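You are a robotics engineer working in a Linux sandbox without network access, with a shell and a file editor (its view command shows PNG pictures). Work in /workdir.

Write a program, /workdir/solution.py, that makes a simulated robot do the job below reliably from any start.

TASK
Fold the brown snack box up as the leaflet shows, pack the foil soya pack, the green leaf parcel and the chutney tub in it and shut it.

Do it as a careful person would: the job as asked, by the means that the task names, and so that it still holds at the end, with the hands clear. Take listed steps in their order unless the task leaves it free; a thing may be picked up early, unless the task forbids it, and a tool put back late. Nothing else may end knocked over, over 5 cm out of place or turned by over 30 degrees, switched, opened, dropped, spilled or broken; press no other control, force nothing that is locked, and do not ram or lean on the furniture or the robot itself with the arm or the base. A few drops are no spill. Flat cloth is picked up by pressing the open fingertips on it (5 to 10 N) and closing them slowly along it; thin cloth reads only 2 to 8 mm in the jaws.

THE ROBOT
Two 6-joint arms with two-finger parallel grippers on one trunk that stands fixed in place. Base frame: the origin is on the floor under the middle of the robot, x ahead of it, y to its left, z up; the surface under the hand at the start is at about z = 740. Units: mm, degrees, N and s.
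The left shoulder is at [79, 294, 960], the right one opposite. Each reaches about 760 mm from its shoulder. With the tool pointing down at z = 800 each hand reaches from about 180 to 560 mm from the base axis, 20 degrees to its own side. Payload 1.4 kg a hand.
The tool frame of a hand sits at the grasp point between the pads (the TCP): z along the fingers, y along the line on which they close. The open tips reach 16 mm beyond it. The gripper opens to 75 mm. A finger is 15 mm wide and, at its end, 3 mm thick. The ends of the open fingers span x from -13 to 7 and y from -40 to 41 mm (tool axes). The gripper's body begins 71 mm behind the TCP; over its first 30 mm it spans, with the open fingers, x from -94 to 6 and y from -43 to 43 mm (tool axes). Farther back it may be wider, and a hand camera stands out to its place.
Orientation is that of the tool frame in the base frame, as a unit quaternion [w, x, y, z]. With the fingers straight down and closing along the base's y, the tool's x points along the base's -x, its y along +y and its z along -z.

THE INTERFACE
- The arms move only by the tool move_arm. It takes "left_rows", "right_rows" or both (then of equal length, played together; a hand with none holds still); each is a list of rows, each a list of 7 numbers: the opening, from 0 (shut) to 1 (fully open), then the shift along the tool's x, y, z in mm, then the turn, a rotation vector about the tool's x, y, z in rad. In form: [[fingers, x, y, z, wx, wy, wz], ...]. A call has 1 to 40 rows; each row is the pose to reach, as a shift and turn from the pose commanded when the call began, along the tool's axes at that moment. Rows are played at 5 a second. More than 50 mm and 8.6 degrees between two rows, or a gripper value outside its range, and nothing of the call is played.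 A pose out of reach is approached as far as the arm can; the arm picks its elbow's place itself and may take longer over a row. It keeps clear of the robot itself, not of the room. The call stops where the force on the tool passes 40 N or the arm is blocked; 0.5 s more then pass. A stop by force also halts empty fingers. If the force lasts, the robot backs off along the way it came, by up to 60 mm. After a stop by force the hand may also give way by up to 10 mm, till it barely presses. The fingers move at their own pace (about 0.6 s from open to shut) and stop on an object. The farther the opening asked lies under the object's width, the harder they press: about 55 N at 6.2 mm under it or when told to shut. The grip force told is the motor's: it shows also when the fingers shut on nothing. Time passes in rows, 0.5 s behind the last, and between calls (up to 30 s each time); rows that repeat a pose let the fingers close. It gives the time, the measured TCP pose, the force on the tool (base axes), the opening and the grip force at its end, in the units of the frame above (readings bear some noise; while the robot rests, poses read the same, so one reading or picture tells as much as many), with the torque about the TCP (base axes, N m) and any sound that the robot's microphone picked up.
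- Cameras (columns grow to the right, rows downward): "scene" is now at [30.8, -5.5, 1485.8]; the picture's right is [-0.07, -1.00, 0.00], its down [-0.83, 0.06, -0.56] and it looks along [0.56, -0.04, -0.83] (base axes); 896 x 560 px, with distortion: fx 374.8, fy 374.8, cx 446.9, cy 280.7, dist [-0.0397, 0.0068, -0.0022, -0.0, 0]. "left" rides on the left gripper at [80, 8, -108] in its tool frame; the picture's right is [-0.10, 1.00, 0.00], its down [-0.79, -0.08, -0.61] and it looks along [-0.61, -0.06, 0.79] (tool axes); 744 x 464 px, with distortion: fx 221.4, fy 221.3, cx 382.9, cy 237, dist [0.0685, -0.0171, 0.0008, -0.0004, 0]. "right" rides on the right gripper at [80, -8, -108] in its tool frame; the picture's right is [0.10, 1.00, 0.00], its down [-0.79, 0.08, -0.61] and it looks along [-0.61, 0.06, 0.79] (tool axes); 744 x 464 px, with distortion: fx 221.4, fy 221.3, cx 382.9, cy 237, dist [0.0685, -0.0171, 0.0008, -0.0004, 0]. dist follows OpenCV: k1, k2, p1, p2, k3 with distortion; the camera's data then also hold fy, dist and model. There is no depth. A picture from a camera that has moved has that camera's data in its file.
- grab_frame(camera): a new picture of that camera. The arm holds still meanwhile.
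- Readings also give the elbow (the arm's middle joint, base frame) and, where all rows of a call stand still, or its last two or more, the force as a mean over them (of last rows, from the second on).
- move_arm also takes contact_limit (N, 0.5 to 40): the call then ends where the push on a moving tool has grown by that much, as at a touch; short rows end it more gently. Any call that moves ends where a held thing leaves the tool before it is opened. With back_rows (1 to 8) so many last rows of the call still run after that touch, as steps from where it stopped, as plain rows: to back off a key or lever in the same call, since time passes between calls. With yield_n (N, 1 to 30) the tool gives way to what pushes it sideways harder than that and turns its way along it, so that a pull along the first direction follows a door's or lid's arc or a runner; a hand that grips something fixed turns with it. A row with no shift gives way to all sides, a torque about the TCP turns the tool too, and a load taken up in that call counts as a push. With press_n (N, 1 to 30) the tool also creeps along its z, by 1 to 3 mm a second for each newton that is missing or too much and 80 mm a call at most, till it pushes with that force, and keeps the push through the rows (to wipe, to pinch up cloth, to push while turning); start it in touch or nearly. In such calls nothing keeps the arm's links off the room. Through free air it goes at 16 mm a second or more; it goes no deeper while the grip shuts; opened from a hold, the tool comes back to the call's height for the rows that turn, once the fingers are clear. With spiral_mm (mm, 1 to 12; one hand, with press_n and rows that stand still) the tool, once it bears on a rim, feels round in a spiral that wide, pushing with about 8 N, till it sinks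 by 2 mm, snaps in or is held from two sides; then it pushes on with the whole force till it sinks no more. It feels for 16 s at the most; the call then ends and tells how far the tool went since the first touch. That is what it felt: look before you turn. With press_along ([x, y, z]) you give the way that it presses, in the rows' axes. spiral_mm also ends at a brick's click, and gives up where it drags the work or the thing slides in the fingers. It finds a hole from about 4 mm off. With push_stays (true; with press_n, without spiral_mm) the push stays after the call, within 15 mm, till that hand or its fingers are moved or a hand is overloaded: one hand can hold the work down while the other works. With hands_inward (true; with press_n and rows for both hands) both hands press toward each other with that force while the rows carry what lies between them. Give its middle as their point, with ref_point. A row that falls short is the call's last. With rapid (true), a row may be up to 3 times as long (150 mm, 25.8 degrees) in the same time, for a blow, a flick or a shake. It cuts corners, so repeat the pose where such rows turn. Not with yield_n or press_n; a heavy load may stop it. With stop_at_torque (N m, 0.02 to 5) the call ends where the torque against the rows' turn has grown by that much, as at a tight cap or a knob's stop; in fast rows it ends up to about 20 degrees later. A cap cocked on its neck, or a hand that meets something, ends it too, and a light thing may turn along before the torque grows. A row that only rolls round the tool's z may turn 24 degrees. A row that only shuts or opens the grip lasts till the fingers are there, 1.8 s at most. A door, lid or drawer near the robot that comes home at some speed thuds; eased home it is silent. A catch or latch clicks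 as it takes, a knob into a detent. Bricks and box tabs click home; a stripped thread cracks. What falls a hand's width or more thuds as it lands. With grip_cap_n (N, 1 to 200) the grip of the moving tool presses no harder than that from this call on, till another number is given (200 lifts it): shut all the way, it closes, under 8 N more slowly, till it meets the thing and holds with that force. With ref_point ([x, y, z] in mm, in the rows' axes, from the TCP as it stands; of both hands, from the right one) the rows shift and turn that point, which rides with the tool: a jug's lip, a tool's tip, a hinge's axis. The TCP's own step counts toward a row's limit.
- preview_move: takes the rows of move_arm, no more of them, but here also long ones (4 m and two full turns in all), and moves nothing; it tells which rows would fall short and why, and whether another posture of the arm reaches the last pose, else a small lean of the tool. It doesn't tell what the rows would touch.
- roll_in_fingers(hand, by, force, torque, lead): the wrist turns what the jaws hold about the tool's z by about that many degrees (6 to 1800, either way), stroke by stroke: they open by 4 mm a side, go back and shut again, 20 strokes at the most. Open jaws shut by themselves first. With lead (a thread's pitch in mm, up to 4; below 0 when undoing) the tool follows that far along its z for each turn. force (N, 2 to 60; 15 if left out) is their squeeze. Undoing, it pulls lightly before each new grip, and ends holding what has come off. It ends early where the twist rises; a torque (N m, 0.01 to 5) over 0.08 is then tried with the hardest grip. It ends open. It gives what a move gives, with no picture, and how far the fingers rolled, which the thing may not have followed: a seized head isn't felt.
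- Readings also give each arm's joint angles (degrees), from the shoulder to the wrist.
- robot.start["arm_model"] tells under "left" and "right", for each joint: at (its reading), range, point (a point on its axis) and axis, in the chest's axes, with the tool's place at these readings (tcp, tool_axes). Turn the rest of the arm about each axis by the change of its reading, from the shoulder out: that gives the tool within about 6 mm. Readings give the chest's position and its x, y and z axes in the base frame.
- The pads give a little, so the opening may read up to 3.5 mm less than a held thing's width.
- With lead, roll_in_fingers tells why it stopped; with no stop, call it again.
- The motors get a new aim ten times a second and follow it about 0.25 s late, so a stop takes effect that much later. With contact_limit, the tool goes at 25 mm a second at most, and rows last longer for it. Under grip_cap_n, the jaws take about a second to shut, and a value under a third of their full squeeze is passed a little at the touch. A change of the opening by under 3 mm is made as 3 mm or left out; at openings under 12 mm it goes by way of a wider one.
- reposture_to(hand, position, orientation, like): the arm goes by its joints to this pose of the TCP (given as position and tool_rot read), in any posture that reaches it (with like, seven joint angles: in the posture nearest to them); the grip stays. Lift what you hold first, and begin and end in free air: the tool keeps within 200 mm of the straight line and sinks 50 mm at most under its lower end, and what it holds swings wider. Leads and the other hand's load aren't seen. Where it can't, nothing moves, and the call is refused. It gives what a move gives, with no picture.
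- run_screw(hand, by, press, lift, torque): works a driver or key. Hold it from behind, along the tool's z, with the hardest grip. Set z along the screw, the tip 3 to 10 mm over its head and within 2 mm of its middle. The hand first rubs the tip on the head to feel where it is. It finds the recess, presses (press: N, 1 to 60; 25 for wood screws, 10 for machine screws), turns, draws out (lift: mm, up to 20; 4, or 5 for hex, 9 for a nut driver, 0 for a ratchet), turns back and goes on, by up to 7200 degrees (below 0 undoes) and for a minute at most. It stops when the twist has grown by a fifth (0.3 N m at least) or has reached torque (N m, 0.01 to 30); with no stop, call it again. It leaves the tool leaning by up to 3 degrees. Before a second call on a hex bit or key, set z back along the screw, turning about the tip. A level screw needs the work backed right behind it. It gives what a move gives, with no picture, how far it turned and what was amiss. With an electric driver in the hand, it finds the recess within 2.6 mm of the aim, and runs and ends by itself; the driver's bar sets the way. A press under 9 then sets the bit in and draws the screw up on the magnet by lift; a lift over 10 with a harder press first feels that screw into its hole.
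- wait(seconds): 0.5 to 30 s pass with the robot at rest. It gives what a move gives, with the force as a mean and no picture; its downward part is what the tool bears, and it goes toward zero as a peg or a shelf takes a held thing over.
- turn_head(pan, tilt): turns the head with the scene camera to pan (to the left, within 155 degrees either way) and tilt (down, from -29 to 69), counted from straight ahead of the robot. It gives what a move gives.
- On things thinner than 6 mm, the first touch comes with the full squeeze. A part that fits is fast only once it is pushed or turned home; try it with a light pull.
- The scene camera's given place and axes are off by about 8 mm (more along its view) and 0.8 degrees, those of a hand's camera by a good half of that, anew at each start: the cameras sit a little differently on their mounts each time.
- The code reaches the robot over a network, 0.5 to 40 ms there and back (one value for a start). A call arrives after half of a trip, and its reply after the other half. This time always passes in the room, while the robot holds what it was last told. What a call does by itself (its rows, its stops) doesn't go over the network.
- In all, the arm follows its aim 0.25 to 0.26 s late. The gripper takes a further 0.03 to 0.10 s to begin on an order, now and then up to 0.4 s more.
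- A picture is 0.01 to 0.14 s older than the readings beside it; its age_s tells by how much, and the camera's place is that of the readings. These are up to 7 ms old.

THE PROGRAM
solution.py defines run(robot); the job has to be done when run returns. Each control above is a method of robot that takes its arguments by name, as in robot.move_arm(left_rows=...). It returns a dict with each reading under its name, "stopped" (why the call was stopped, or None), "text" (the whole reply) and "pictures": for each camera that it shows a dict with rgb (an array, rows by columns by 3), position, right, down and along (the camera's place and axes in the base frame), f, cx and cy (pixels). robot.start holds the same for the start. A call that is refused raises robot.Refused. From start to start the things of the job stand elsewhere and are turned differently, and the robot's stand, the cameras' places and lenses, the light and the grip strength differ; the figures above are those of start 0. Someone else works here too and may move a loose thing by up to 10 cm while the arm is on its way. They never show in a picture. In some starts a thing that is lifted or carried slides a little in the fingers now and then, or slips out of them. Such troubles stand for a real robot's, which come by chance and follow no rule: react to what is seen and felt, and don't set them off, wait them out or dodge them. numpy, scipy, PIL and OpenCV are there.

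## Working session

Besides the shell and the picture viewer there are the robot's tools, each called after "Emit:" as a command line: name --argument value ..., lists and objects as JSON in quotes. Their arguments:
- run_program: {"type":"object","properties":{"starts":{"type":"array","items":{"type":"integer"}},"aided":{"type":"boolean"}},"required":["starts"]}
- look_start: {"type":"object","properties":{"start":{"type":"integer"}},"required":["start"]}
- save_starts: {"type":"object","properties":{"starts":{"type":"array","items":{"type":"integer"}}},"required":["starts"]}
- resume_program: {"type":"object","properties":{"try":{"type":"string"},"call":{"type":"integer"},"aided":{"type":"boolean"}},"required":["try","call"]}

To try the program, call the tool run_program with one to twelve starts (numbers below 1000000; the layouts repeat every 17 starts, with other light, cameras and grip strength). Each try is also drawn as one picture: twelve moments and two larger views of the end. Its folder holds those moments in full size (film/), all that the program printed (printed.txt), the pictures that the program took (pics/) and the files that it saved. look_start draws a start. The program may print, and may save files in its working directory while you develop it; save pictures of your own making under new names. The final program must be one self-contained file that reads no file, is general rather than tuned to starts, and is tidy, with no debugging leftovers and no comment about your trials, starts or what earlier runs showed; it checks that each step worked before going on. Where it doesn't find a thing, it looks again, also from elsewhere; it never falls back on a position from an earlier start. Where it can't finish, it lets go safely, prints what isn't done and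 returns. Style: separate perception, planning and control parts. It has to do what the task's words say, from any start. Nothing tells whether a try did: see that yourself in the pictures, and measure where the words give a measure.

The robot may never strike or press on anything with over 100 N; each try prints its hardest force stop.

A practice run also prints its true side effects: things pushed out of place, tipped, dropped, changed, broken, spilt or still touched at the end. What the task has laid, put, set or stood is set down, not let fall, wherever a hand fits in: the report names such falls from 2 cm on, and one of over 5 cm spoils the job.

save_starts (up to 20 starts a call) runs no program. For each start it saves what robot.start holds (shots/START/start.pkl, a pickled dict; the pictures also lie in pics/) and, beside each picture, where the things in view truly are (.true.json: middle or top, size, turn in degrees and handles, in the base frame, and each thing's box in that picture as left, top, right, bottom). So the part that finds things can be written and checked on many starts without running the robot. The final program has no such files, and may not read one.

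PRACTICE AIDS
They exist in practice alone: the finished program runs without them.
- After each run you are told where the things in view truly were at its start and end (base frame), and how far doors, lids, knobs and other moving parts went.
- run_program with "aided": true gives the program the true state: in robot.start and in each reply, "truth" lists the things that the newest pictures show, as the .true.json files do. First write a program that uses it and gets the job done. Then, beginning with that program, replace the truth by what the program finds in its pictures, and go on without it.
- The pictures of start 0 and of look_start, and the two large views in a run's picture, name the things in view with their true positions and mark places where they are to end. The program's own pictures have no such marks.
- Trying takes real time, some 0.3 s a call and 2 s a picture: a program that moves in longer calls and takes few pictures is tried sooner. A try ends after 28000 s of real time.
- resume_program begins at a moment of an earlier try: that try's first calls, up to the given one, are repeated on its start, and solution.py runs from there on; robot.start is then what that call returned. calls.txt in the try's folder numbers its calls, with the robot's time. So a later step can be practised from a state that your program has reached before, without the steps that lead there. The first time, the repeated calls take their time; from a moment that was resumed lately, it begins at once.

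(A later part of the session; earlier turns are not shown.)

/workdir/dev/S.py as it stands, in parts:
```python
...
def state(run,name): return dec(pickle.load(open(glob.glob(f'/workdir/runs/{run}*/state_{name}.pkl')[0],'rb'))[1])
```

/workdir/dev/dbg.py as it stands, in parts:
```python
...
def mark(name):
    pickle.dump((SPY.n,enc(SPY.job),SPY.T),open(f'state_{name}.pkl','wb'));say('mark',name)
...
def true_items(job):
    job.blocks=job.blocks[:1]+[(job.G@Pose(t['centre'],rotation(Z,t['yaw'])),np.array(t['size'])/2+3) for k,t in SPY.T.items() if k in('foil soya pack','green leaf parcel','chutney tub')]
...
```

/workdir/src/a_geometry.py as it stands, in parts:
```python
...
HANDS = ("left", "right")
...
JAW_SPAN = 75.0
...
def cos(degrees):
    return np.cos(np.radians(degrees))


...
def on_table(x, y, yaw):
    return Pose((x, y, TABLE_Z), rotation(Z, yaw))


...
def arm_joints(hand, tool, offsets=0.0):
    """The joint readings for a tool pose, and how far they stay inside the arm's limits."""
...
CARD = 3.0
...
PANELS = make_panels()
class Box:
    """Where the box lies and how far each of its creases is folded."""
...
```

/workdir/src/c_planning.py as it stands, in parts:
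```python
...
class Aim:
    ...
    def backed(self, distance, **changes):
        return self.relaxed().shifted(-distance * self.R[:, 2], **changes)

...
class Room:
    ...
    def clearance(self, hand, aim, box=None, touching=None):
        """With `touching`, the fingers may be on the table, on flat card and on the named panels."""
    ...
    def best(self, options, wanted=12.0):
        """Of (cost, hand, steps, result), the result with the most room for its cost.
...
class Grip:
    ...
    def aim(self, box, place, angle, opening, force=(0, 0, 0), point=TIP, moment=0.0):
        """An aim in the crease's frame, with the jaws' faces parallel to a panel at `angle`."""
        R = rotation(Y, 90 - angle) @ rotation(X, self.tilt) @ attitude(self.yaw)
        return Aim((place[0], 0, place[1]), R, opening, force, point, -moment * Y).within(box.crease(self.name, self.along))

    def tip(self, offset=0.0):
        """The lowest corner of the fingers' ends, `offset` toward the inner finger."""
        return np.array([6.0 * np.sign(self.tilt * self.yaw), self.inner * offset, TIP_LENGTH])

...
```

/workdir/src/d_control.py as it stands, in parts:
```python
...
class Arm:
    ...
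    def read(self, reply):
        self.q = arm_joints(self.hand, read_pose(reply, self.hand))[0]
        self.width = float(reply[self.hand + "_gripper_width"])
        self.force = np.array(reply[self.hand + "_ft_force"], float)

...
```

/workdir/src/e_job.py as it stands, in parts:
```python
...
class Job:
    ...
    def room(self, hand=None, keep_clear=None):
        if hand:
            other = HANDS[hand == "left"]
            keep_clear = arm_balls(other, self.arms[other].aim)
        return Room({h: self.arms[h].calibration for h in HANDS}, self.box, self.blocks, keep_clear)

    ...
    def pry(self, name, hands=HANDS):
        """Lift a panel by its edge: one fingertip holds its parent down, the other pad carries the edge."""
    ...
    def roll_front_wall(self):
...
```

```bash
cd /workdir; cat src/e_job.py; cat dev/dbg.py dev/x6.py dev/build.py dev/L dev/S.py
```

```text
# ======================================================================================
# The job
# ======================================================================================

class Job:
    def __init__(self, robot):
        self.arms = Arms(robot)
        self.scene = None
        self.box = None
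        self.blocks = []

    def room(self, hand=None, keep_clear=None):
        if hand:
            other = HANDS[hand == "left"]
            keep_clear = arm_balls(other, self.arms[other].aim)
        return Room({h: self.arms[h].calibration for h in HANDS}, self.box, self.blocks, keep_clear)

    def allowed(self, hand, aim):
        return self.room(hand).clearance(hand, aim) > 15

    def reach(self, hand, aim):
        arm = self.arms[hand]
        arm.trim = np.zeros(3)
        self.arms.play({hand: plan_transit(hand, arm.aim, aim, self.room(hand))})

    def park(self, *hands):
        for hand in hands:
            if np.linalg.norm(self.arms[hand].aim.place - parking(hand).place) > 1:
                self.reach(hand, parking(hand))
                self.arms.jump(hand, parking(hand))

    def find_blank(self):
        picture = self.arms.picture("scene")
        camera = self.scene or picture.given
        self.box = Box(match_blank(picture, camera))
        found = locate_camera(picture, self.box.pose.inverse() @ camera, (8, 8, 8, 0.8, 0.8, 1.5), (10, 6, 4, 2, 2))
        self.scene = self.box.pose @ found[0]

    def calibrate(self, hand, count):
        arm = self.arms[hand]
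        shots = []
        for aim in plan_views(hand, self.box.pose, count, self.allowed):
            self.reach(hand, aim)
            arm.learn_friction()
            shots.append((arm.q, self.arms.picture(hand)))
        self.reach(hand, parking(hand))
        calibration = arm.calibration
        calibration.mount = locate_mount([picture for _, picture in shots],
                                         arm_chain(hand, shots[0][0])[0].inverse() @ shots[0][1].given)
        calibration.views = []
        for q, picture in shots:
            found = locate_camera(picture, self.box.pose.inverse() @ calibration.camera(q))
            if found:
                calibration.add_view(q, self.box.pose @ found[0], found[1])

    def pry(self, name, hands=HANDS):
        """Lift a panel by its edge: one fingertip holds its parent down, the other pad carries the edge."""
        panel, box = PANELS[name], self.box
        rest, length = box.angles[name], panel.length
        inset = min(68 - length * cos(rest), 30)

        def straddle(grip, press, opening=JAW_SPAN):
            return grip.aim(box, (opening / 2 + 1.5 - inset, CARD / 2), 87.5, opening, (0, 0, -press), grip.tip())

        def leaned(grip, lean, opening):
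            return grip.aim(box, (-inset, CARD), 90 + lean, opening, (0, 0, -29), grip.tip(opening / 2 + 1.5))

        options = [(grip.cost * 2 + (45 - lean) / 3, grip.hand,
                    [(straddle(grip, 0), None, [name]), (straddle(grip, 0).backed(60), None, [name]),
                     (leaned(grip, lean, JAW_SPAN).backed(40), None, [name]), (leaned(grip, lean, 55), None, [name])],
                    (grip, lean))
                   for grip in grips(name, hands, (0, -12, 12, -24, 24), (0, -35, 35)) for lean in (45, 38, 30, 24)]
        grip, lean = self.room().best(options)
        say('pry', gs(grip), lean)
        hand, arm, crease = grip.hand, self.arms[grip.hand], box.crease(name)
        self.park(HANDS[hand == "left"])
        self.reach(hand, straddle(grip, 0).backed(length * sin(rest) + 22))
        self.arms.settle(hand, along=crease.R[:, 0])
        self.arms.go(hand, *straddle(grip, 28).landing(), step=14)
        width = inset - 1.5 + length * cos(rest)
        self.arms.go(hand, straddle(grip, 28, width).but(opening=0), hold=3, grip_cap_n=16 if rest < 8 else 12)
        route = []
        for step in np.linspace(0, lean, 5)[1:]:
            rise = min(0.9, sin(rest) + inset / length * sin(step))
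            route.append(leaned(grip, step, inset * cos(step) + length * np.sqrt(1 - rise**2) - 3).but(opening=0))
        with suppress(Slipped):
            self.arms.go(hand, *route, turn=4, step=8)
        tr('pried', arm.width, crease.R.T @ arm.miss())
        eased = arm.aim.but(place=arm.pose(grip.tip(arm.width / 2 + 1.5)), point=grip.tip(arm.width / 2 + 1.5), force=-7 * Z)
        free = eased.relaxed(point=grip.tip(JAW_SPAN / 2 + 1.5), opening=JAW_SPAN)
        with suppress(Slipped):
            self.arms.go(hand, eased, step=14)
        self.arms.go(hand, free.shifted(4 * Z), free.backed(40).shifted(15 * Z), step=14)
        self.look()

    def crease_over(self, name, hands=HANDS, inset=46):
        box = self.box

        def stroke(grip, lean, opening, push=0):
            return grip.aim(box, (-inset, CARD), 90 + lean, opening, (-push, 0, -27), grip.tip(opening / 2 + 1.5))

        options = [(grip.cost * 2 + (45 - lean) / 3, grip.hand,
                    [(stroke(grip, 0, JAW_SPAN), None, [name]), (stroke(grip, 0, JAW_SPAN).backed(70), None, [name]),
                     (stroke(grip, lean, 45, 4), None, [name]), (stroke(grip, lean, 10), None, [name])], (grip, lean))
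                   for grip in grips(name, hands, (0, -12, 12, -24, 24), (0, -35, 35)) for lean in (45, 38, 32)]
        grip, lean = self.room().best(options)
        say('over', gs(grip), lean)
        hand, arm, crease = grip.hand, self.arms[grip.hand], box.crease(name)
        self.park(HANDS[hand == "left"])
        self.reach(hand, stroke(grip, 0, JAW_SPAN).backed(72))
        self.arms.settle(hand, along=crease.R[:, 0])
        self.arms.go(hand, *stroke(grip, 0, JAW_SPAN).landing(), step=14, grip_cap_n=25)
        self.arms.go(hand, *[stroke(grip, share * lean, JAW_SPAN - 22 * share, 3 * share) for share in np.linspace(0, 1, 8)[1:]])
        tr('leaned', arm.width, crease.R.T @ arm.miss())
        self.arms.go(hand, *[stroke(grip, lean, opening, min(5, opening / 6)) for opening in (46, 39, 32, 25, 18, 12, 7)])
        tr('over', arm.width, crease.R.T @ arm.miss())
        back = [stroke(grip, lean, opening).relaxed().shifted(5 * Z) for opening in (20, 35, 50, 65)]
        with suppress(Slipped):
            self.arms.go(hand, arm.aim.but(force=-12 * Z))
        self.arms.go(hand, *back, stroke(grip, 10, JAW_SPAN).backed(8), stroke(grip, 10, JAW_SPAN).backed(72))
        self.look()

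    def pinch_plan(self, name, hands, peaks, radius, tilts, alongs, slack, room):
        box, rest = self.box, self.box.angles[name]
        touching = [name, PANELS[name].parent] + [n for n in PANELS if PANELS[n].parent == name]
        options = []
        for grip in grips(name, hands, tilts, alongs):
            for peak in peaks:
                for lead in slack:
                    start, leave = rest + lead, 0.56 * peak
                    steps = [(grip.pinch(box, angle, radius), box.folded({name: angle}), touching)
                             for angle in np.linspace(peak, start, 5)]
                    steps += [(grip.pinch(box, angle, radius, 50).backed(55), box.folded({name: at}), touching)
                              for angle, at in ((start, rest), (leave, leave))]
                    options.append((grip.cost + (peaks[0] - peak) * 1.5 + lead / 5, grip.hand, steps, (grip, start, peak)))
        return room.best(options)

    def pinch_fold(self, plan, radius, press, moment, seconds):
        grip, start, peak = plan
        say('pinch', gs(grip), start, peak)
        hand, box, name = grip.hand, self.box, grip.name
        opening = min(JAW_SPAN, 30 + 2 * PANELS[name].length * sin(start - box.angles[name]))
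        self.reach(hand, grip.pinch(box, start, radius, opening).backed(55))
        self.arms.go(hand, grip.pinch(box, start, radius, opening), step=12)
        self.arms.settle(hand, tolerance=2.5)
        self.arms.go(hand, grip.pinch(box, start, radius), hold=5, grip_cap_n=40)
        tr('gripped', self.arms[hand].width)
        self.arms.go(hand, *[grip.pinch(box, angle, radius, 0, press, moment * (angle - start) / (peak - start))
                             for angle in np.linspace(start, peak, 9)[1:]])
        tr('peak', self.arms[hand].miss(), self.arms[hand].force)
        if seconds:
            self.arms.robot.wait(seconds=seconds)
        leave = 0.56 * peak
        self.arms.go(hand, *[grip.pinch(box, leave + share * (peak - leave), radius, 0, press * share, moment * share)
                             for share in (0.75, 0.5, 0.25, 0)])
        free = grip.pinch(box, leave, radius, 30)
        self.arms.go(hand, free, free, free.backed(55), step=14)
        self.look()

    def raise_side(self, name):
        for _ in range(6):
            plan = self.box.angles[name] > 22 and self.pinch_plan(
                name, HANDS, (155, 150, 145, 140, 130), 24, range(-45, 46, 15), (0, -35, 35), (8, 20), self.room())
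            if plan:
                self.park(HANDS[plan[0].hand == "left"])
                return self.pinch_fold(plan, 24, 9, 0.3, 6)
            self.pry(name)

    def hold(self, hand, spots, press, keep_clear=None):
        options = []
        for rank, (u, v) in enumerate(spots):
            for lean in (25, 10, 40):
                for swing in (25, 0, 50, -25):
                    for roll in (180, 90, -90):
                        heading = SIDE[hand] * (90 + swing)
                        aim = Aim(self.box.pose((u, v, CARD)), attitude(heading + roll, lean, heading), 14, -press * Z)
                        aim = aim.but(point=lowest_corner(aim))
                        options.append((3 * rank + abs(lean - 25) / 5 + abs(swing - 20) / 20 + 3 * (roll != 180), hand,
                                        [(at, None, ()) for at in (aim, aim.relaxed().shifted(70 * Z))], aim))
        aim = self.room(keep_clear=keep_clear).best(options, 20)
        self.reach(hand, aim.relaxed().shifted(70 * Z))
        self.arms.go(hand, *aim.landing(), step=16)

    def let_go(self, *hands):
        here = {hand: self.arms[hand].unloaded() for hand in hands}
        self.arms.move({hand: [aim, aim.shifted(70 * Z)] for hand, aim in here.items()}, step=14)

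    def fold_ears(self, end):
        hand, holder = HANDS if end == "front" else HANDS[::-1]
        self.park(hand)
        self.hold(holder, [(0, -230), (0, -280)] if end == "front" else [(0, 175), (0, 120)], 12)
        for name in (f"left {end} ear", f"right {end} ear"):
            down = -np.sign(self.box.crease(name).R[2, 1])
            tilts = [down * tilt for tilt in (90, 75, 105, 60)]
            plan = self.pinch_plan(name, [hand], (162, 155, 145, 135), 40, tilts, (-8 * down,), (0, 20), self.room(hand))
            self.pinch_fold(plan, 40, 3, 0.1, 12 if end == "front" else 0)
        self.let_go(holder)

    def roll_plan(self, grip):
        box, rest = self.box, self.box.angles
        frame = box.crease("front wall", grip.along).inverse()

        def pushing(wall, roll, radius, angle, opening, force):
            lead = rest["inner wall"] - rest["wall top"]
            state = box.folded({"front wall": wall, "wall top": (roll - lead) / 2, "inner wall": (roll + lead) / 2})
            face = frame @ state.placement("inner wall")
            place = face((0, INNER_V + radius, 0))[::2]
            return grip.aim(box, place, angle, opening, force * face.R[:, 2], grip.tip(opening / 2 + 2))

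        wall, roll = rest["front wall"], rest["wall top"] + rest["inner wall"]
        route = [pushing(wall + share * (90 - wall), roll + 36 * min(2 * share, 0.5 + share / 2), 34, 35 + 45 * share, 0,
                         4 * min(2 * share, 0.5 + share / 2)) for share in np.linspace(0, 1, 7)]
        route += [pushing(92, 75, 34, 85, 35, 6), pushing(92, 95, 34, 85, 70, 7), pushing(92, 125, 36, 88, 70, 8)]
        return route

    def roll_front_wall(self):
        names = ["front wall", "wall top", "inner wall"]
        options = []
        for grip in grips("front wall", ["left"], (0, -15, 15)):
            route = self.roll_plan(grip)
            options.append((grip.cost, "left", [(aim, None, names) for aim in [route[0].backed(40)] + route], (grip, route)))
        grip, route = self.room().best(options)
        say('roll', gs(grip))
        self.park("left")
        self.hold("right", [(0, -30), (0, -50)], 25, np.vstack([arm_balls("left", aim) for aim in route]))
        self.arms.go("left", self.arms["left"].aim.but(opening=0), grip_cap_n=200)
        self.reach("left", route[0].backed(40))
        tr('ready', self.arms["left"].width)
        self.arms.go("left", route[0], step=10)
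        C = self.box.crease("front wall")
        for aim in route[1:]:
            self.arms.go("left", aim, step=10)
            tr('roll', C.inverse()(aim.place), C.R.T @ self.arms["left"].miss(), C.R.T @ self.arms["left"].push(aim.point))
        mark('rolled')
        for press in (12, 16, 20):
            if self.arms["left"].miss()[2] < -6:
                self.arms.go("left", aim.but(force=-press * Z), hold=3)
                tr('press', press, C.R.T @ self.arms["left"].miss())
        for opening, reach, height, press in ((62, 35, 28, 8), (45, 33, 22, 6), (30, 27, 20, 4), (18, 15, 20, 2), (0, 5, 20, 0)):
            aim = grip.aim(self.box, (-reach, height), 90, opening, (0, 0, -press), grip.tip(opening / 2))
            self.arms.go("left", aim, hold=2, grip_cap_n=30)
            tr('squeeze', self.arms["left"].width, C.R.T @ self.arms["left"].miss())
        self.look()
        mark('squeezed')
        self.arms.go("left", aim.but(opening=30), hold=3)
        tr('opened')

    def move_box(self, goal):
        box, options = self.box, []
        stations = [Box(box.pose.nudged(share * box.pose.step_to(goal)), box.angles) for share in np.linspace(0, 1, 4)]
        for name in ("left side", "right side"):
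            angle = box.angles[name]
            if angle > 50:
                for grip in grips(name, HANDS, (0, -20, 20, -40, 40), (0, -45, 45)):
                    steps = [(grip.pinch(at, angle, 24, 30).backed(up), at, [name]) for at in stations for up in (0, 55)]
                    options.append((grip.cost, grip.hand, steps, grip))
        grip = self.room().best(options)
        say('move', gs(grip))
        hand, angle = grip.hand, box.angles[grip.name]
        self.park(HANDS[hand == "left"])
        self.reach(hand, grip.pinch(box, angle, 24, 30).backed(55))
        self.arms.go(hand, grip.pinch(box, angle, 24, 30), step=12)
        self.arms.go(hand, grip.pinch(box, angle, 24), hold=5, grip_cap_n=40)
        free = grip.pinch(stations[-1], angle, 24, 30)
        self.arms.go(hand, *[grip.pinch(at, angle, 24) for at in stations[1:] + stations[-1:]], step=14, turn=3)
        self.arms.go(hand, free, free, free.backed(55), step=14)
        self.look()


import pickle,base64,zlib,traceback,time
np.set_printoptions(precision=1,suppress=True,linewidth=200)
SH={'right side':'RS','left side':'LS','right front ear':'RFE','left front ear':'LFE','right back ear':'RBE','left back ear':'LBE','front wall':'FW','wall top':'WT','inner wall':'IW','back wall':'BW','lid':'LID','right lid wing':'RW','left lid wing':'LW','lid flap':'FL'}
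class Spy:
    def __init__(s,r,n=0):
        s.r=r;s.start=r.start;s.Refused=r.Refused;s.n=n;s.T={};s.fresh={};s.log=[];s.job=None;s.see(r.start);s.f=open('log.txt','w')
    def see(s,r):
        for t in r.get('truth',[]):
            k=t['name'].replace('brown snack box ','');k=SH.get(k,k);s.T[k]=t;s.fresh[k]=s.n
    def __getattr__(s,k):
        def f(**kw):
            r=getattr(s.r,k)(**kw);s.n+=1;s.see(r)
            for a,v in r.items():
                if not a.startswith(('left_','right_','chest','head','left joints','right joints')) and a not in('text','t','truth','pictures','stops so far') and not a.startswith('stopped in') and v: say('!',a,v)
            s.log.append((s.n,k,{a:v for a,v in r.items() if a not in('pictures','text')}))
            return r
        return f
def say(*a,quiet=False):
    t=' '.join(f'{x:.1f}' if isinstance(x,float) else str(x) for x in (SPY.n,)+a)
    print(t,file=SPY.f,flush=True)
def ang(k): return SPY.T[k]['now'] if k in SPY.T else float('nan')
def angs(*ks): return ' '.join(f"{k}={ang(k):.0f}{'' if SPY.fresh.get(k)==SPY.n else '?'}" for k in (ks or SH.values()) if ks or abs(ang(k))>.9)
LAST={}
def changed():
    o=[]
    for k in SH.values():
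        if k in SPY.T and abs(ang(k)-LAST.get(k,0))>1.5: LAST[k]=ang(k);o.append(f'{k}={ang(k):.0f}')
    return ' '.join(o)
def gs(g): return f'{g.hand} {g.name} y{g.yaw} t{g.tilt:.0f} a{g.along:.0f}'
def tbox():
    b=SPY.T['brown snack box'];return on_table(*b['centre'][:2],b['yaw']+180)
def tr(*a):
    b=SPY.T.get('brown snack box');P=b and getattr(SPY.job,'G',Pose())@tbox();say(*a,b and '@(%d,%d,%d,%d,t%d)'%(*P.p[:2],b['centre'][2],P.yaw,b['tilt']),changed())
def enc(o):
    if isinstance(o,Spy): return ('@spy',)
    if isinstance(o,np.ndarray): return o
    if type(o).__name__ in globals() and hasattr(o,'__dict__'): return ('@obj',type(o).__name__,enc(vars(o)))
    if isinstance(o,dict): return {k:enc(v) for k,v in o.items()}
    if type(o) in(list,tuple): return type(o)(enc(v) for v in o)
    return o
def dec(o):
    if type(o) is tuple and o and isinstance(o[0],str):
        if o[0]=='@spy': return SPY
        if o[0]=='@obj': x=object.__new__(globals()[o[1]]);x.__dict__.update(dec(o[2]));return x
    if isinstance(o,dict): return {k:dec(v) for k,v in o.items()}
    if type(o) in(list,tuple): return type(o)(dec(v) for v in o)
    return o
def mark(name):
    pickle.dump((SPY.n,enc(SPY.job),SPY.T),open(f'state_{name}.pkl','wb'));say('mark',name)
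KEY={k.replace('lid ',''):v for k,v in SH.items()}
def tB(job): return Box(job.G@tbox(),{k:ang(v) for k,v in KEY.items() if v in SPY.T})
def record(job,cams=('scene','left','right')):
    V=[]
    for c in cams:
        p=SPY.grab_frame(camera=c)['pictures'][c]
        V.append((c,p,enc(job.scene if c=='scene' else job.arms[c].calibration.camera(job.arms[c].q))))
    pickle.dump(dict(views=V,true=enc(tB(job)),fresh={k:SPY.n-v for k,v in SPY.fresh.items()},prior=enc(job.box),aims={h:enc(job.arms[h].aim) for h in HANDS}),open(f'look_{SPY.n:04d}.pkl','wb'))
def true_items(job):
    job.blocks=job.blocks[:1]+[(job.G@Pose(t['centre'],rotation(Z,t['yaw'])),np.array(t['size'])/2+3) for k,t in SPY.T.items() if k in('foil soya pack','green leaf parcel','chutney tub')]
def true_look(job,*a,**k):
    record(job,['scene']+[h for h in HANDS if abs(job.arms[h].aim.place[1])!=430]);job.box=tB(job);true_items(job);tr('look')
def run(robot):
    global SPY
    if STATE:
        n,j,T=pickle.loads(zlib.decompress(base64.b64decode(STATE)));SPY=Spy(robot,n);SPY.T={**T,**SPY.T};job=dec(j)
    else: SPY=Spy(robot);job=Job(SPY)
    SPY.job=job
    try: experiment(job)
    except Exception as e: say(repr(e),[f'{f.name}:{f.line[:60]}' for f in traceback.extract_tb(e.__traceback__)[1:6]])
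    pickle.dump(SPY.log,open('log.pkl','wb'));tr('end');mark('end')
Job.look=true_look
def experiment(job):
    true_items(job)
    job.move_box(on_table(395,-15,0))
    job.fold_ears('front');mark('fears');job.fold_ears('back');mark('ears')
    job.pry('inner wall',['left']);mark('pry1')
    job.roll_front_wall()
import sys,glob,base64,zlib,pickle,os
# build.py experiment.py [try mark]
os.chdir('/workdir')
s=''.join(open(f).read() for f in sorted(glob.glob('src/?_*.py')))
if len(sys.argv)>1:
    st=None
    if len(sys.argv)>2:
        d=glob.glob(f'runs/{sys.argv[2]}*')[0];b=open(f'{d}/state_{sys.argv[3]}.pkl','rb').read();st=base64.b64encode(zlib.compress(b));print(d,'call',pickle.loads(b)[0])
    s+=open('dev/dbg.py').read()+f'\nSTATE={st!r}\n'+open('dev/'+sys.argv[1]).read()
compile(s,'solution.py','exec');open('solution.py','w').write(s)
#!/bin/bash
d=$(ls -d /workdir/runs/* | sort | tail -1); echo $d; cat $d/log.txt
import glob,pickle,json,sys,time
exec(compile(''.join(open(f).read() for f in sorted(glob.glob('/workdir/src/?_*.py'))),'/workdir/solution.py','exec'))
from PIL import Image
np.set_printoptions(precision=1,suppress=True,linewidth=200)
def loadpic(path):
    c=json.load(open(path+'.json'));c['rgb']=np.array(Image.open(path+'.png').convert('RGB'));return Picture(c)
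def dec(o):
    if type(o) is tuple and o and isinstance(o[0],str):
        if o[0]=='@spy': return None
        if o[0]=='@obj': x=object.__new__(globals()[o[1]]);x.__dict__.update(dec(o[2]));return x
    if isinstance(o,dict): return {k:dec(v) for k,v in o.items()}
    if type(o) in(list,tuple): return type(o)(dec(v) for v in o)
    return o
def state(run,name): return dec(pickle.load(open(glob.glob(f'/workdir/runs/{run}*/state_{name}.pkl')[0],'rb'))[1])
```

View /workdir/start0/pics/000_scene.png

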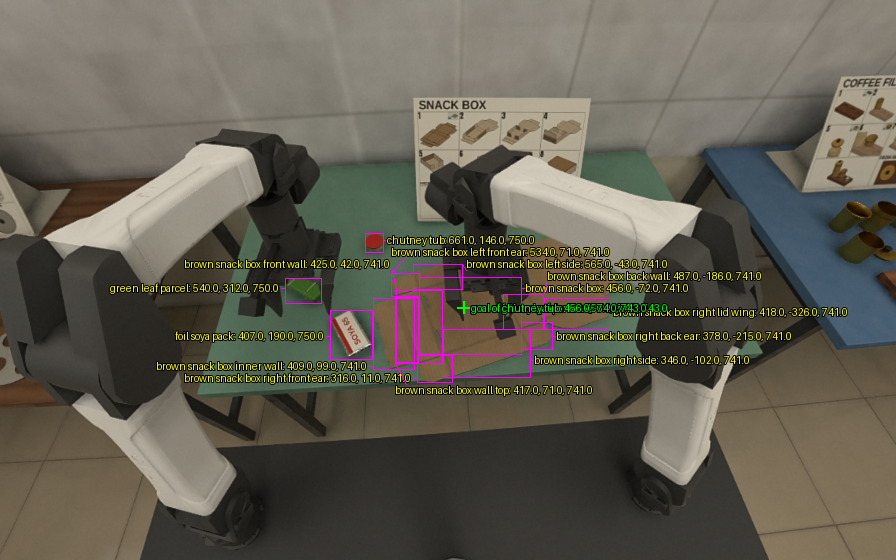

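```bash
cd /workdir; ls runs; ls runs/035_start6 runs/035_start6/pics; cat runs/035_start6/log.txt; cat dev/x7.py dev/x5.py dev/x4.py dev/mont.py dev/t4.py
```

```text
002_start4
003_start1
004_start1
005_start1
006_start1
007_start1
008_start1
009_start4
010_start4
011_start4
012_start1
012_start13
012_start7
013_start14
013_start31
014_start16
015_start16
016_start16
017_start16
018_start16
019_start16
020_start16
021_start6
022_start6
023_start6
024_start6
025_start6
026_start6
027_start6
028_start6
029_start6
030_start6
031_start6
032_start6
033_start6
034_start6
035_start6
runs/035_start6:
calls.txt
film
film.png
log.pkl
log.txt
look_0166.pkl
look_0182.pkl
look_0194.pkl
look_0208.pkl
look_0217.pkl
look_0228.pkl
pics
printed.txt
solution.py
state_ears.pkl
state_end.pkl
state_fears.pkl
state_pry1.pkl

runs/035_start6/pics:
196_right.json
196_right.png
205_scene.json
205_scene.png
206_left.json
206_left.png
222_scene.json
222_scene.png
223_left.json
223_left.png
224_right.json
224_right.png
235_scene.json
235_scene.png
236_left.json
236_left.png
237_right.json
237_right.png
250_scene.json
250_scene.png
251_left.json
251_left.png
252_right.json
252_right.png
259_scene.json
259_scene.png
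260_left.json
260_left.png
261_right.json
261_right.png
271_scene.json
271_scene.png
272_left.json
272_left.png
157 move left right side y90 t0 a0
166 look @(391,-18,742,-1,t0) RS=88 LS=85 RFE=-18 LFE=-6 RBE=-19 LBE=-6
170 pinch left left front ear y-90 t60 a-8 -6.5 145
175 gripped 2.1 @(391,-18,742,-1,t0) 
176 peak [ 3.7 -4.2  6.7] [-5.9  5.5  0.8] @(391,-18,742,-1,t0) LFE=144
182 look @(391,-18,742,-1,t0) LFE=80
182 pinch left right front ear y-90 t-75 a8 1.6 162
187 gripped 2.3 @(391,-18,742,-1,t0) RFE=2
188 peak [-0.2  2.4  0.1] [ 2.9 -4.3  1.3] @(391,-18,742,-1,t0) RFE=162
194 look @(391,-18,742,-1,t0) RFE=91
195 mark fears
199 pinch right left back ear y90 t-90 a8 -6.5 162
202 gripped 2.3 @(391,-18,742,-1,t0) 
203 peak [ 0.1 -2.3  1.3] [4.7 2.9 3. ] @(391,-18,742,-1,t0) LBE=159 FW=-2
208 look @(391,-18,742,-1,t0) LS=83 LBE=82
208 pinch right right back ear y90 t75 a-8 1.4 162
211 gripped 2.1 @(390,-18,742,-1,t0) RBE=1
212 peak [-0.4 -1.  -0.1] [2.8 3.7 4.2] @(390,-18,741,-1,t0) RBE=162 FW=-0
217 look @(390,-18,742,-1,t0) RBE=83
218 mark ears
218 pry left inner wall y-90 t-24 a0 24
224 pried 57.5 [-10.1  -3.6   2.5] @(391,-15,742,-1,t0) WT=14 IW=18
228 look @(391,-15,742,-1,t0) WT=-0 IW=3
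228 mark pry1
228 TypeError('cannot unpack non-iterable NoneType object') ['experiment:job.roll_front_wall()', 'roll_front_wall:grip, route = self.room().best(options)']
228 end @(391,-15,742,-1,t0) 
228 mark end
Job.look=true_look
def experiment(job):
    A=job.arms
    h='right'
    sgn=1
    for press,step,lean,op in((7,3,0,20),(3,10,0,20),(15,10,0,20),(7,10,20,20),(7,10,-20,20),(7,10,0,75),(7,10,0,0)):
        job.box=tB(job)
        p=job.box.pose((0,-30,CARD))
        aim=Aim(p,attitude(210,lean,30),op,point=(0,0,16))
        if arm_joints(h,aim.tool)[1]<5: aim=Aim(p,attitude(30,lean,210),op,point=(0,0,16))
        job.reach(h,aim.shifted(30*Z))
        A.go(h,*aim.but(force=-press*Z).landing(),step=14)
        t0=A[h].pose(TIP);b0=tB(job).pose.p
        d=sgn*np.array([0,-60,0.]);sgn=-sgn
        A.go(h,aim.shifted(d,force=-press*Z+0.3*press*unit(d)),step=step)
        say(press,step,lean,op,'tip',A[h].pose(TIP)-t0,'box',tB(job).pose.p-b0,A[h].push())
        a=A[h].unloaded();A.go(h,a,a.shifted(30*Z))
Job.look=true_look
def experiment(job):
    A=job.arms
    for h in HANDS: A.jump(h,parking(h))
    A.note(A.robot.turn_head(pan=0,tilt=60))
    job.find_blank(); tr();say(SPY.T.get('leaflet'))
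    job.G=job.box.pose@tbox().inverse()
    job.blocks=[(Pose((760,-200,870)),(100,250,130))]
    for h in HANDS:
        job.calibrate(h,10); c=A[h].calibration; say(h,len(c.views),A[h].friction)
    mark('cal')
    job.slide_box(on_table(405,-40,-15));mark('slid')
    job.raise_side('right side');mark('rs')
    job.raise_side('left side');mark('ls')
    for n in('left front ear','right front ear','left back ear','right back ear'): job.fold_ear(n)
    mark('ears')
def tB(job):
    inv={v:k.replace('lid ','') for k,v in SH.items()}
    return Box(job.G@tbox(),{inv[k]:ang(k) for k in inv if k in SPY.T})
KEY={k.replace('lid ',''):v for k,v in SH.items()}
def rep(job,h,C,K,*t):
    arm=job.arms[h];zt=C.R.T@arm.pose.R[:,2]
    st=np.radians(arm.strain)*JOINT_STIFFNESS;_,P,Ax=arm_chain(h,arm.q)
    say(*t,'lean',atan2(zt[0],-zt[2]),'miss',C.R.T@arm.miss(),'w',arm.width,'Fz',arm.force[2],angs(K),SPY.T['brown snack box']['centre'][:2])
def stroke(job,h,name,yaw,cap,N,leans,first=True,turn=2.5,along=0):
    A=job.arms;arm=A[h];K=KEY[name];B=tB(job);C=B.crease(name,along);L=PANELS[name].length;a0=ang(K)
    def aim(d,lean,w,F,z=3,g=None,mid=False):
        R=attitude(yaw,-lean)
        a=Aim((-d,0,z),R,w if g is None else g,(0,0,-F),(0,-np.sign(R[0,1])*(w/2+1.5),16))
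        if mid: a=a.but(place=a.tool(TIP),point=TIP)
        return a.within(C)
    d=min(68-L*cos(a0),30)
    a=aim(d,-2.5,75,0,mid=True)
    (A.swing if first else A.go)(h,a.backed(L*sin(a0)+15));A.settle(h,C.R[:,0])
    A.go(h,a,aim(d,-2.5,75,N,mid=True),step=10)
    w=d-1.5+(L+.5)*cos(a0)
    A.go(h,aim(d,-2.5,w,N,g=0,mid=True),hold=3,grip_cap_n=cap);rep(job,h,C,K,'shut',cap,N,SPY.log[-1][2][h+'_grip_force'])
    for lean in leans:
        s=min(1,sin(a0)+d/L*sin(lean));wp=min(arm.width,d*cos(lean)+L*np.sqrt(1-s*s))
        A.go(h,aim(d,lean,wp,N,g=0),turn=turn,step=8);rep(job,h,C,K,lean,wp)
        if arm.width<wp-15: break
def release(job,h):
    A=job.arms;arm=A[h]
    A.go(h,arm.aim.but(opening=75),hold=1); A.go(h,arm.aim.relaxed(),arm.aim.backed(50),step=10)
def experiment(job):
    h='right';A=job.arms;arm=A[h]
    for top,n in ((30,1),(30,2),(30,4),(40,0),(40,1)):
        C=tB(job).crease('left side');a0=ang('LS')
        def aim(a,w,F=0,r=25,lean=None):
            return Aim((r*cos(a),0,1.5+r*sin(a)),attitude(90,90-a if lean is None else lean),w,(0,0,-F)).within(C)
        l0=min(90-a0,15)
        A.go(h,aim(a0,60,lean=l0).backed(50),aim(a0,60,lean=l0));A.go(h,aim(90-l0,0,8),hold=4,grip_cap_n=200)
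        A.go(h,aim(100,0,10),aim(90+top,0,10),turn=4);rep(job,h,C,'LS')
        t=time.time()
        for k in range(n): A.robot.wait(seconds=30)
        A.go(h,aim(100,0,6),aim(80,0,3),turn=4)
        release(job,h);tr('rel',n,time.time()-t)
import sys
from PIL import Image, ImageDraw
# usage: mont.py out cols scale [crop=l,t,r,b] [flip] files...
out,cols,sc=sys.argv[1],int(sys.argv[2]),float(sys.argv[3]); fs=sys.argv[4:]
crop=None;flip=False
while fs[0].startswith('crop=') or fs[0]=='flip':
    if fs[0]=='flip': flip=True
    else: crop=tuple(map(int,fs[0][5:].split(',')))
    fs=fs[1:]
ims=[]
for f in fs:
    im=Image.open(f).convert('RGB')
    if crop: im=im.crop(crop)
    if flip: im=im.rotate(180)
    im=im.resize((int(im.width*sc),int(im.height*sc)),Image.LANCZOS)
    ImageDraw.Draw(im).text((3,3),f.split('/')[-1][:-4],fill=(255,255,0))
    ims.append(im)
W=max(i.width for i in ims);H=max(i.height for i in ims)
M=Image.new('RGB',(W*cols,H*((len(ims)+cols-1)//cols)))
for k,i in enumerate(ims): M.paste(i,((k%cols)*W,(k//cols)*H))
M.save(out)
from S import *
j=object.__new__(Job); j.blocks=[]
A={'left side':85,'right side':85,**{k:-12 for k in PANELS if 'ear' in k}}
t=time.time()
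for th in(-20,-10,0,10,20):
    print('theta',th)
    for x in(420,390,360,330):
        row=[]
        for y in(50,0,-50,-100,-150,-200):
            j.box=Box(on_table(x,y,th),A);s=''
            for name,hand in(('left front ear','left'),('right front ear','left'),('left back ear','right'),('right back ear','right')):
                down = -np.sign(j.box.crease(name).R[2, 1])
                p=j.pinch_plan(name,[hand],(150,140,130),36,[down*t for t in(90,75,105,60)],(-4*down,),(0,20),j.room())
                s+='.' if p is None else str(p[2]//10-10)
            row.append(s)
        print(x,*row)
print(time.time()-t)
```

```bash
cd /workdir; python dev/mont.py /tmp/m.png 1 2.2 crop=230,60,700,460 runs/035_start6/pics/259_scene.png; ls pics | head -30; cat shots/6/*scene*.true.json shots/6/pics/*scene*.true.json 2>/dev/null | head -c 5000
```

```text
a.png
b.png
m0.png
m1.png
{"time_s": 0.0, "things": [{"name": "brown snack box", "centre": [414.0, -35.0, 741.0], "size": [173.0, 183.0, 3.0], "yaw": 146.0, "tilt": 0, "foot_top_z": [740.0, 743.0], "box": [456, 269, 557, 362]}, {"name": "foil soya pack", "centre": [343.0, 250.0, 750.0], "size": [106.0, 54.0, 21.0], "yaw": 120.0, "tilt": 0, "foot_top_z": [740.0, 761.0], "box": [349, 283, 404, 319]}, {"name": "brown snack box inside", "top": [413.0, -37.0, 743.0], "size": [146.0, 146.0], "yaw": 146.0}, {"name": "green leaf parcel", "centre": [519.0, 263.0, 750.0], "size": [110.0, 40.0, 21.0], "yaw": 127.0, "tilt": 0, "foot_top_z": [740.0, 761.0], "box": [379, 221, 421, 249]}, {"name": "chutney tub", "centre": [639.0, 199.0, 750.0], "size": [48.0, 48.0, 21.0], "yaw": -158.0, "tilt": 0, "foot_top_z": [740.0, 761.0], "box": [427, 191, 447, 210]}, {"name": "brown snack box right back ear", "centre": [254.0, -69.0, 741.0], "handles":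 [[245.0, -90.0, 741.0]], "moves": "turns", "axis": [-0.83, 0.56, 0.0], "pivot": [270.0, -44.0, 741.0], "now": 0.0, "shut_open": [90.0, 0.0], "box": [499, 362, 538, 398]}, {"name": "brown snack box right side", "centre": [321.0, 29.0, 741.0], "moves": "turns", "axis": [0.56, 0.83, 0.0], "pivot": [343.0, 14.0, 741.0], "now": 0.0, "shut_open": [90.0, 0.0], "box": [438, 300, 517, 378]}, {"name": "brown snack box back wall", "centre": [347.0, -133.0, 741.0], "moves": "turns", "axis": [-0.83, 0.56, 0.0], "pivot": [362.0, -111.0, 741.0], "now": -0.0, "shut_open": [90.0, 0.0], "box": [518, 316, 595, 383]}, {"name": "brown snack box right lid wing", "centre": [197.0, -171.0, 741.0], "handles": [[176.0, -172.0, 741.0]], "moves": "turns", "axis": [0.56, 0.83, 0.0], "pivot": [216.0, -180.0, 741.0], "now": 0.0, "shut_open": [90.0, 0.0], "box": [539, 383, 595, 436]}, {"name": "brown snack box right front ear", "centre": [387.0, 126.0, 741.0], "handles": [[403.0, 142.0, 741.0]], "moves": "turns", "axis": [0.83, -0.56, 0.0], "pivot": [370.0, 102.0, 741.0], "now": -0.0, "shut_open": [90.0, 0.0], "box": [425, 282, 455, 314]}, {"name": "brown snack box lid", "centre": [284.0, -226.0, 741.0], "moves": "turns", "axis": [-0.83, 0.56, 0.0], "pivot": [332.0, -155.0, 741.0], "now": -0.0, "shut_open": [90.0, 0.0], "box": [540, 328, 666, 443]}, {"name": "brown snack box left back ear", "centre": [441.0, -196.0, 741.0], "handles": [[420.0, -209.0, 741.0]], "moves": "turns", "axis": [-0.83, 0.56, 0.0], "pivot": [458.0, -172.0, 741.0], "now": 0.0, "shut_open": [90.0, 0.0], "box": [583, 294, 609, 328]}, {"name": "brown snack box front wall", "centre": [481.0, 62.0, 741.0], "moves": "turns", "axis": [0.83, -0.56, 0.0], "pivot": [466.0, 40.0, 741.0], "now": -0.0, "shut_open": [90.0, 0.0], "box": [439,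 240, 501, 300]}, {"name": "brown snack box left side", "centre": [507.0, -99.0, 741.0], "moves": "turns", "axis": [-0.56, -0.83, 0.0], "pivot": [485.0, -84.0, 741.0], "now": -0.0, "shut_open": [90.0, 0.0], "box": [584, 290, 590, 299]}, {"name": "brown snack box left lid wing", "centre": [366.0, -287.0, 741.0], "handles": [[373.0, -306.0, 741.0]], "moves": "turns", "axis": [-0.56, -0.83, 0.0], "pivot": [351.0, -272.0, 741.0], "now": 0.0, "shut_open": [90.0, 0.0], "box": [597, 327, 668, 389]}, {"name": "brown snack box wall top", "centre": [498.0, 87.0, 741.0], "moves": "turns", "axis": [0.83, -0.56, 0.0], "pivot": [496.0, 84.0, 741.0], "now": -0.0, "shut_open": [90.0, 0.0], "box": [439, 239, 496, 282]}]}
```

View /tmp/m.png

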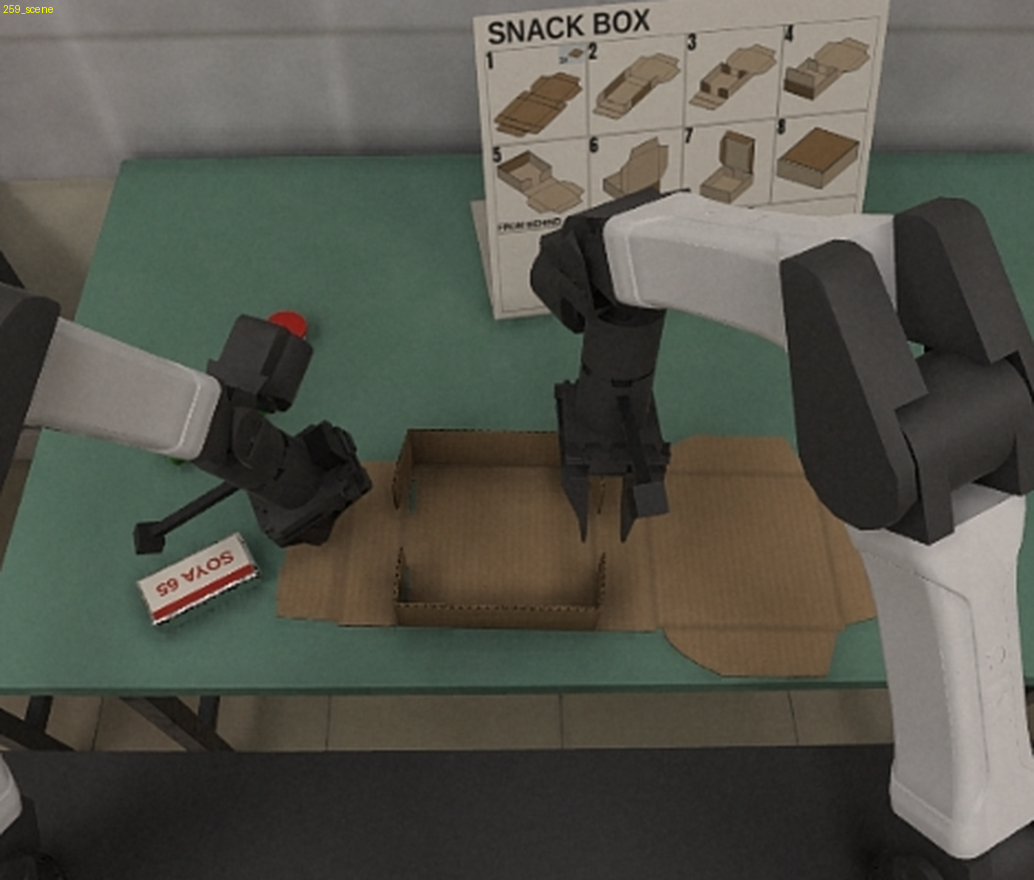

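```bash
cd /workdir/dev; cat > t5.py <<'E'
from S import *
j=state('035','ears')
name='inner wall'
def opts(box,hands,tilts,alongs,leans):
    panel=PANELS[name];rest,length=0,panel.length
    inset=min(68-length*cos(rest),30)
    def straddle(grip, press, opening=JAW_SPAN):
        return grip.aim(box, (opening / 2 + 1.5 - inset, CARD / 2), 87.5, opening, (0, 0, -press), grip.tip())
    def leaned(grip, lean, opening):
        return grip.aim(box, (-inset, CARD), 90 + lean, opening, (0, 0, -29), grip.tip(opening / 2 + 1.5))
    return [(grip.cost * 2 + (45 - lean) , grip.hand,
                    [(straddle(grip, 0), box, [name]), (straddle(grip, 0).backed(60), box, [name]),
                     (leaned(grip, lean, JAW_SPAN).backed(40), box, [name]), (leaned(grip, lean, 55), box, [name])],
                    (grip, lean))
                   for grip in grips(name, hands, tilts, alongs) for lean in leans]
R=j.room();R.blocks=[]
for o in opts(j.box,['left'],(0,-24,24,-36,36),(0,),(45,)):
    g=o[3][0];print(g.hand,g.yaw,g.tilt,g.along,[round(R.clearance(o[1],*s)) for s in o[2]],arm_joints(o[1],o[2][0][0].tool)[0],arm_joints(o[1],o[2][3][0].tool))
for th in(-20,0,20):
  print('th',th)
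  for x in(420,390,360,330):
    row=[]
    for y in(100,50,0,-50,-100,-150,-200):
        b=Box(on_table(x,y,th),j.box.angles);s=''
        for h in HANDS:
            p=R.best(opts(b,[h],(0,-12,12,-24,24),(0,-35,35),(45,38,30)));s+='..' if p is None else str(p[1]);s+='/'
        row.append(s)
    print(x,*row)
E
python t5.py
```

```text
left 90 0 0 [-187, -189, -126, -129] [  25.    30.4  122.5   26.    87.4 -156. ] (array([  45.3,   58.3,   80.6,   75.8,  120.2, -126. ]), np.float64(-8.026689943916168))
left 90 -24 0 [-178, -175, -134, -145] [  31.1   27.3  144.6  -14.3   99.5 -151.2] (array([  50.2,   47.6,  107.6,   43.6,  136.7, -132.6]), np.float64(-14.594333988906897))
left 90 24 0 [-201, -204, -192, -181] [  20.6   46.    93.3   62.6   79.7 -163. ] (array([  39.4,   77.8,   42.1,  108. ,  104.5, -125.1]), np.float64(-19.977847815902635))
left 90 -36 0 [-177, -169, -146, -162] [  34.8   34.   152.5  -38.8  107.1 -150.2] (array([  52.1,   44.7,  120.8,   21.7,  144.6, -140.4]), np.float64(-22.428011048012365))
left 90 36 0 [-209, -211, -202, -196] [  18.9   58.    74.4   81.7   77.4 -166.9] (array([  36. ,   93. ,   13.8,  127.7,   97.4, -126. ]), np.float64(-39.74915365318182))
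left -90 0 0 [22, 44, -162, -132] [19.9 43.5 98.1 37.5 87.4 18.9] (array([ 37.9,  73.8,  47.8,  89.1, 124.2,  46.6]), np.float64(-1.1223925849943441))
left -90 -24 0 [28, 45, -1, 0] [ 23.9  28.6 126.2   2.   96.7  22.1] (array([ 44.2,  53.9,  85.5,  53. , 138.3,  38.8]), np.float64(35.025478788219615))
left -90 24 0 [-1, -150, -184, -177] [17.5 66.8 61.2 74.5 80.9 14.1] (array([ 31.6,  94. ,  13.8, 118.5, 110.2,  49.3]), np.float64(-30.471946656114454))
left -90 -36 0 [28, 19, -7, -13] [ 26.8  25.5 138.7 -18.2 102.7  22.8] (array([ 47.3,  46.7, 102. ,  31.8, 144.9,  31.3]), np.float64(33.10454489950487))
left -90 36 0 [-155, -165, -212, -187] [ 16.7  90.9  19.4 104.2  78.6  11.2] (array([ 28.4,  96.4,  13.8, 123.6, 103.6,  49.5]), np.float64(-35.58027240902135))
th -20
420 30/../ 30/../ 30/../ 30/../ 30/30/ 30/30/ ../30/
390 30/../ 30/../ 30/../ 30/../ 30/../ 30/../ ../../
360 30/../ 30/../ 30/../ 30/../ 30/../ 30/../ 30/../
330 30/../ 30/../ 30/../ 30/../ 30/../ 30/../ 30/../
th 0
420 30/../ 30/../ 30/../ 30/../ 30/../ ../../ ../../
390 30/../ 30/../ 30/../ 30/../ 30/../ 30/../ ../../
360 30/../ 30/../ 30/../ 30/../ 30/../ 30/../ ../../
330 ../../ ../../ ../../ ../../ ../../ ../../ ../../
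th 20
420 30/../ 30/../ 30/../ 30/../ ../../ ../../ ../../
390 ../../ ../../ ../../ ../../ ../../ ../../ ../../
360 ../../ ../../ ../../ ../../ ../../ ../../ ../../
330 ../../ ../../ ../../ ../../ ../../ ../../ ../../
```

```bash
cd /workdir; python - <<'E'
s=open('src/e_job.py').read()
s=s.replace("""        options = [(grip.cost * 2 + (45 - lean) / 3, grip.hand,
                    [(straddle(grip, 0), None, [name]), (straddle(grip, 0).backed(60), None, [name]),""","""        options = [(grip.cost * 2 + (45 - lean) * 1.5, grip.hand,
                    [(straddle(grip, 0), None, [name]), (straddle(grip, 0).backed(60), None, [name]),""")
s=s.replace("for lean in (45, 38, 30, 24)]","for lean in (45, 40, 35, 30, 24)]")
open('src/e_job.py','w').write(s)
E
cd dev; cat > x6.py <<'E'
Job.look=true_look
def experiment(job):
    true_items(job)
    for k in range(4):
        if job.box.angles['inner wall']<14: job.pry('inner wall',['left'])
    mark('pry1')
    job.roll_front_wall()
E
python build.py x6.py 035 ears
```

```text
runs/035_start6 call 218
```

Emit:
resume_program --try "035_start6" --call 218 --aided true

```text
start 6: the program ran to its end; ended at 520 s after 43 calls; force stops 0; side effects: snack box is still touched; picture: runs/036_start6/film.png
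truly, at the start (base frame, mm): brown snack box middle [414.0, -35.0, 741.0], turned 146.0 degrees; foil soya pack middle [343.0, 250.0, 750.0], turned 120.0 degrees; brown snack box inside top [413.0, -37.0, 743.0], turned 146.0 degrees; green leaf parcel middle [519.0, 263.0, 750.0], turned 127.0 degrees; chutney tub middle [639.0, 199.0, 750.0], turned -158.0 degrees; brown snack box right back ear middle [254.0, -69.0, 741.0], turned to 0.0 degrees (shut 90.0, open 0.0); brown snack box right side middle [321.0, 29.0, 741.0], turned to 0.0 degrees (shut 90.0, open 0.0); brown snack box back wall middle [347.0, -133.0, 741.0], turned to -0.0 degrees (shut 90.0, open 0.0); brown snack box right lid wing middle [197.0, -171.0, 741.0], turned to 0.0 degrees (shut 90.0, open 0.0); brown snack box right front ear middle [387.0, 126.0, 741.0], turned to -0.0 degrees (shut 90.0, open 0.0); brown snack box lid middle [284.0, -226.0, 741.0], turned to -0.0 degrees (shut 90.0, open 0.0); brown snack box left back ear middle [441.0, -196.0, 741.0], turned to 0.0 degrees (shut 90.0, open 0.0); brown snack box front wall middle [481.0, 62.0, 741.0], turned to -0.0 degrees (shut 90.0, open 0.0); brown snack box left side middle [507.0, -99.0, 741.0], turned to -0.0 degrees (shut 90.0, open 0.0); brown snack box left lid wing middle [366.0, -287.0, 741.0], turned to 0.0 degrees (shut 90.0, open 0.0); brown snack box wall top middle [498.0, 87.0, 741.0], turned to -0.0 degrees (shut 90.0, open 0.0)
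truly, at the end (base frame, mm): brown snack box middle [386.0, -27.0, 741.0], turned 178.0 degrees; foil soya pack middle [411.0, 275.0, 750.0], turned 122.0 degrees; brown snack box inside top [386.0, -29.0, 743.0], turned 178.0 degrees; green leaf parcel middle [519.0, 263.0, 750.0], turned 127.0 degrees; chutney tub middle [639.0, 199.0, 750.0], turned -158.0 degrees; brown snack box front wall middle [391.0, 91.0, 742.0], turned to 0.2 degrees (shut 90.0, open 0.0); brown snack box right front ear middle [332.0, 63.0, 769.0], turned to 91.0 degrees (shut 90.0, open 0.0); brown snack box left front ear middle [451.0, 64.0, 771.0], turned to 80.2 degrees (shut 90.0, open 0.0); brown snack box back wall middle [382.0, -145.0, 742.0], turned to 0.0 degrees (shut 90.0, open 0.0); brown snack box right back ear middle [325.0, -117.0, 769.0], turned to 82.9 degrees (shut 90.0, open 0.0); brown snack box wall top middle [392.0, 121.0, 742.0], turned to -1.5 degrees (shut 90.0, open 0.0); brown snack box left back ear middle [443.0, -122.0, 771.0], turned to 82.1 degrees (shut 90.0, open 0.0); brown snack box inner wall middle [393.0, 150.0, 746.0], turned to 11.2 degrees (shut 90.0, open 0.0); brown snack box right side middle [299.0, -24.0, 768.0], turned to 88.8 degrees (shut 90.0, open 0.0); brown snack box left side middle [476.0, -30.0, 768.0], turned to 83.0 degrees (shut 90.0, open 0.0); brown snack box lid middle [377.0, -258.0, 742.0], turned to -0.0 degrees (shut 90.0, open 0.0)
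truly, parts that move: brown snack box right back ear turns from 90 (shut) to 0 (open) degrees: 0 at the start, -18.7 to 162.3 on the way, 82.9 at the end; brown snack box right side turns from 90 (shut) to 0 (open) degrees: 0 at the start, 0 to 89.5 on the way, 88.8 at the end; brown snack box back wall turns from 90 (shut) to 0 (open) degrees: -0 at the start, -0.2 to 0.4 on the way, 0 at the end; brown snack box right lid wing turns from 90 (shut) to 0 (open) degrees: 0 at the start, 0 to 0 on the way, 0 at the end; brown snack box right front ear turns from 90 (shut) to 0 (open) degrees: -0 at the start, -18.4 to 162.4 on the way, 91 at the end; brown snack box lid turns from 90 (shut) to 0 (open) degrees: -0 at the start, -0 to 0.4 on the way, -0 at the end; brown snack box left back ear turns from 90 (shut) to 0 (open) degrees: 0 at the start, -6.5 to 159.1 on the way, 82.1 at the end; brown snack box front wall turns from 90 (shut) to 0 (open) degrees: -0 at the start, -1.6 to 0.5 on the way, 0.2 at the end
```

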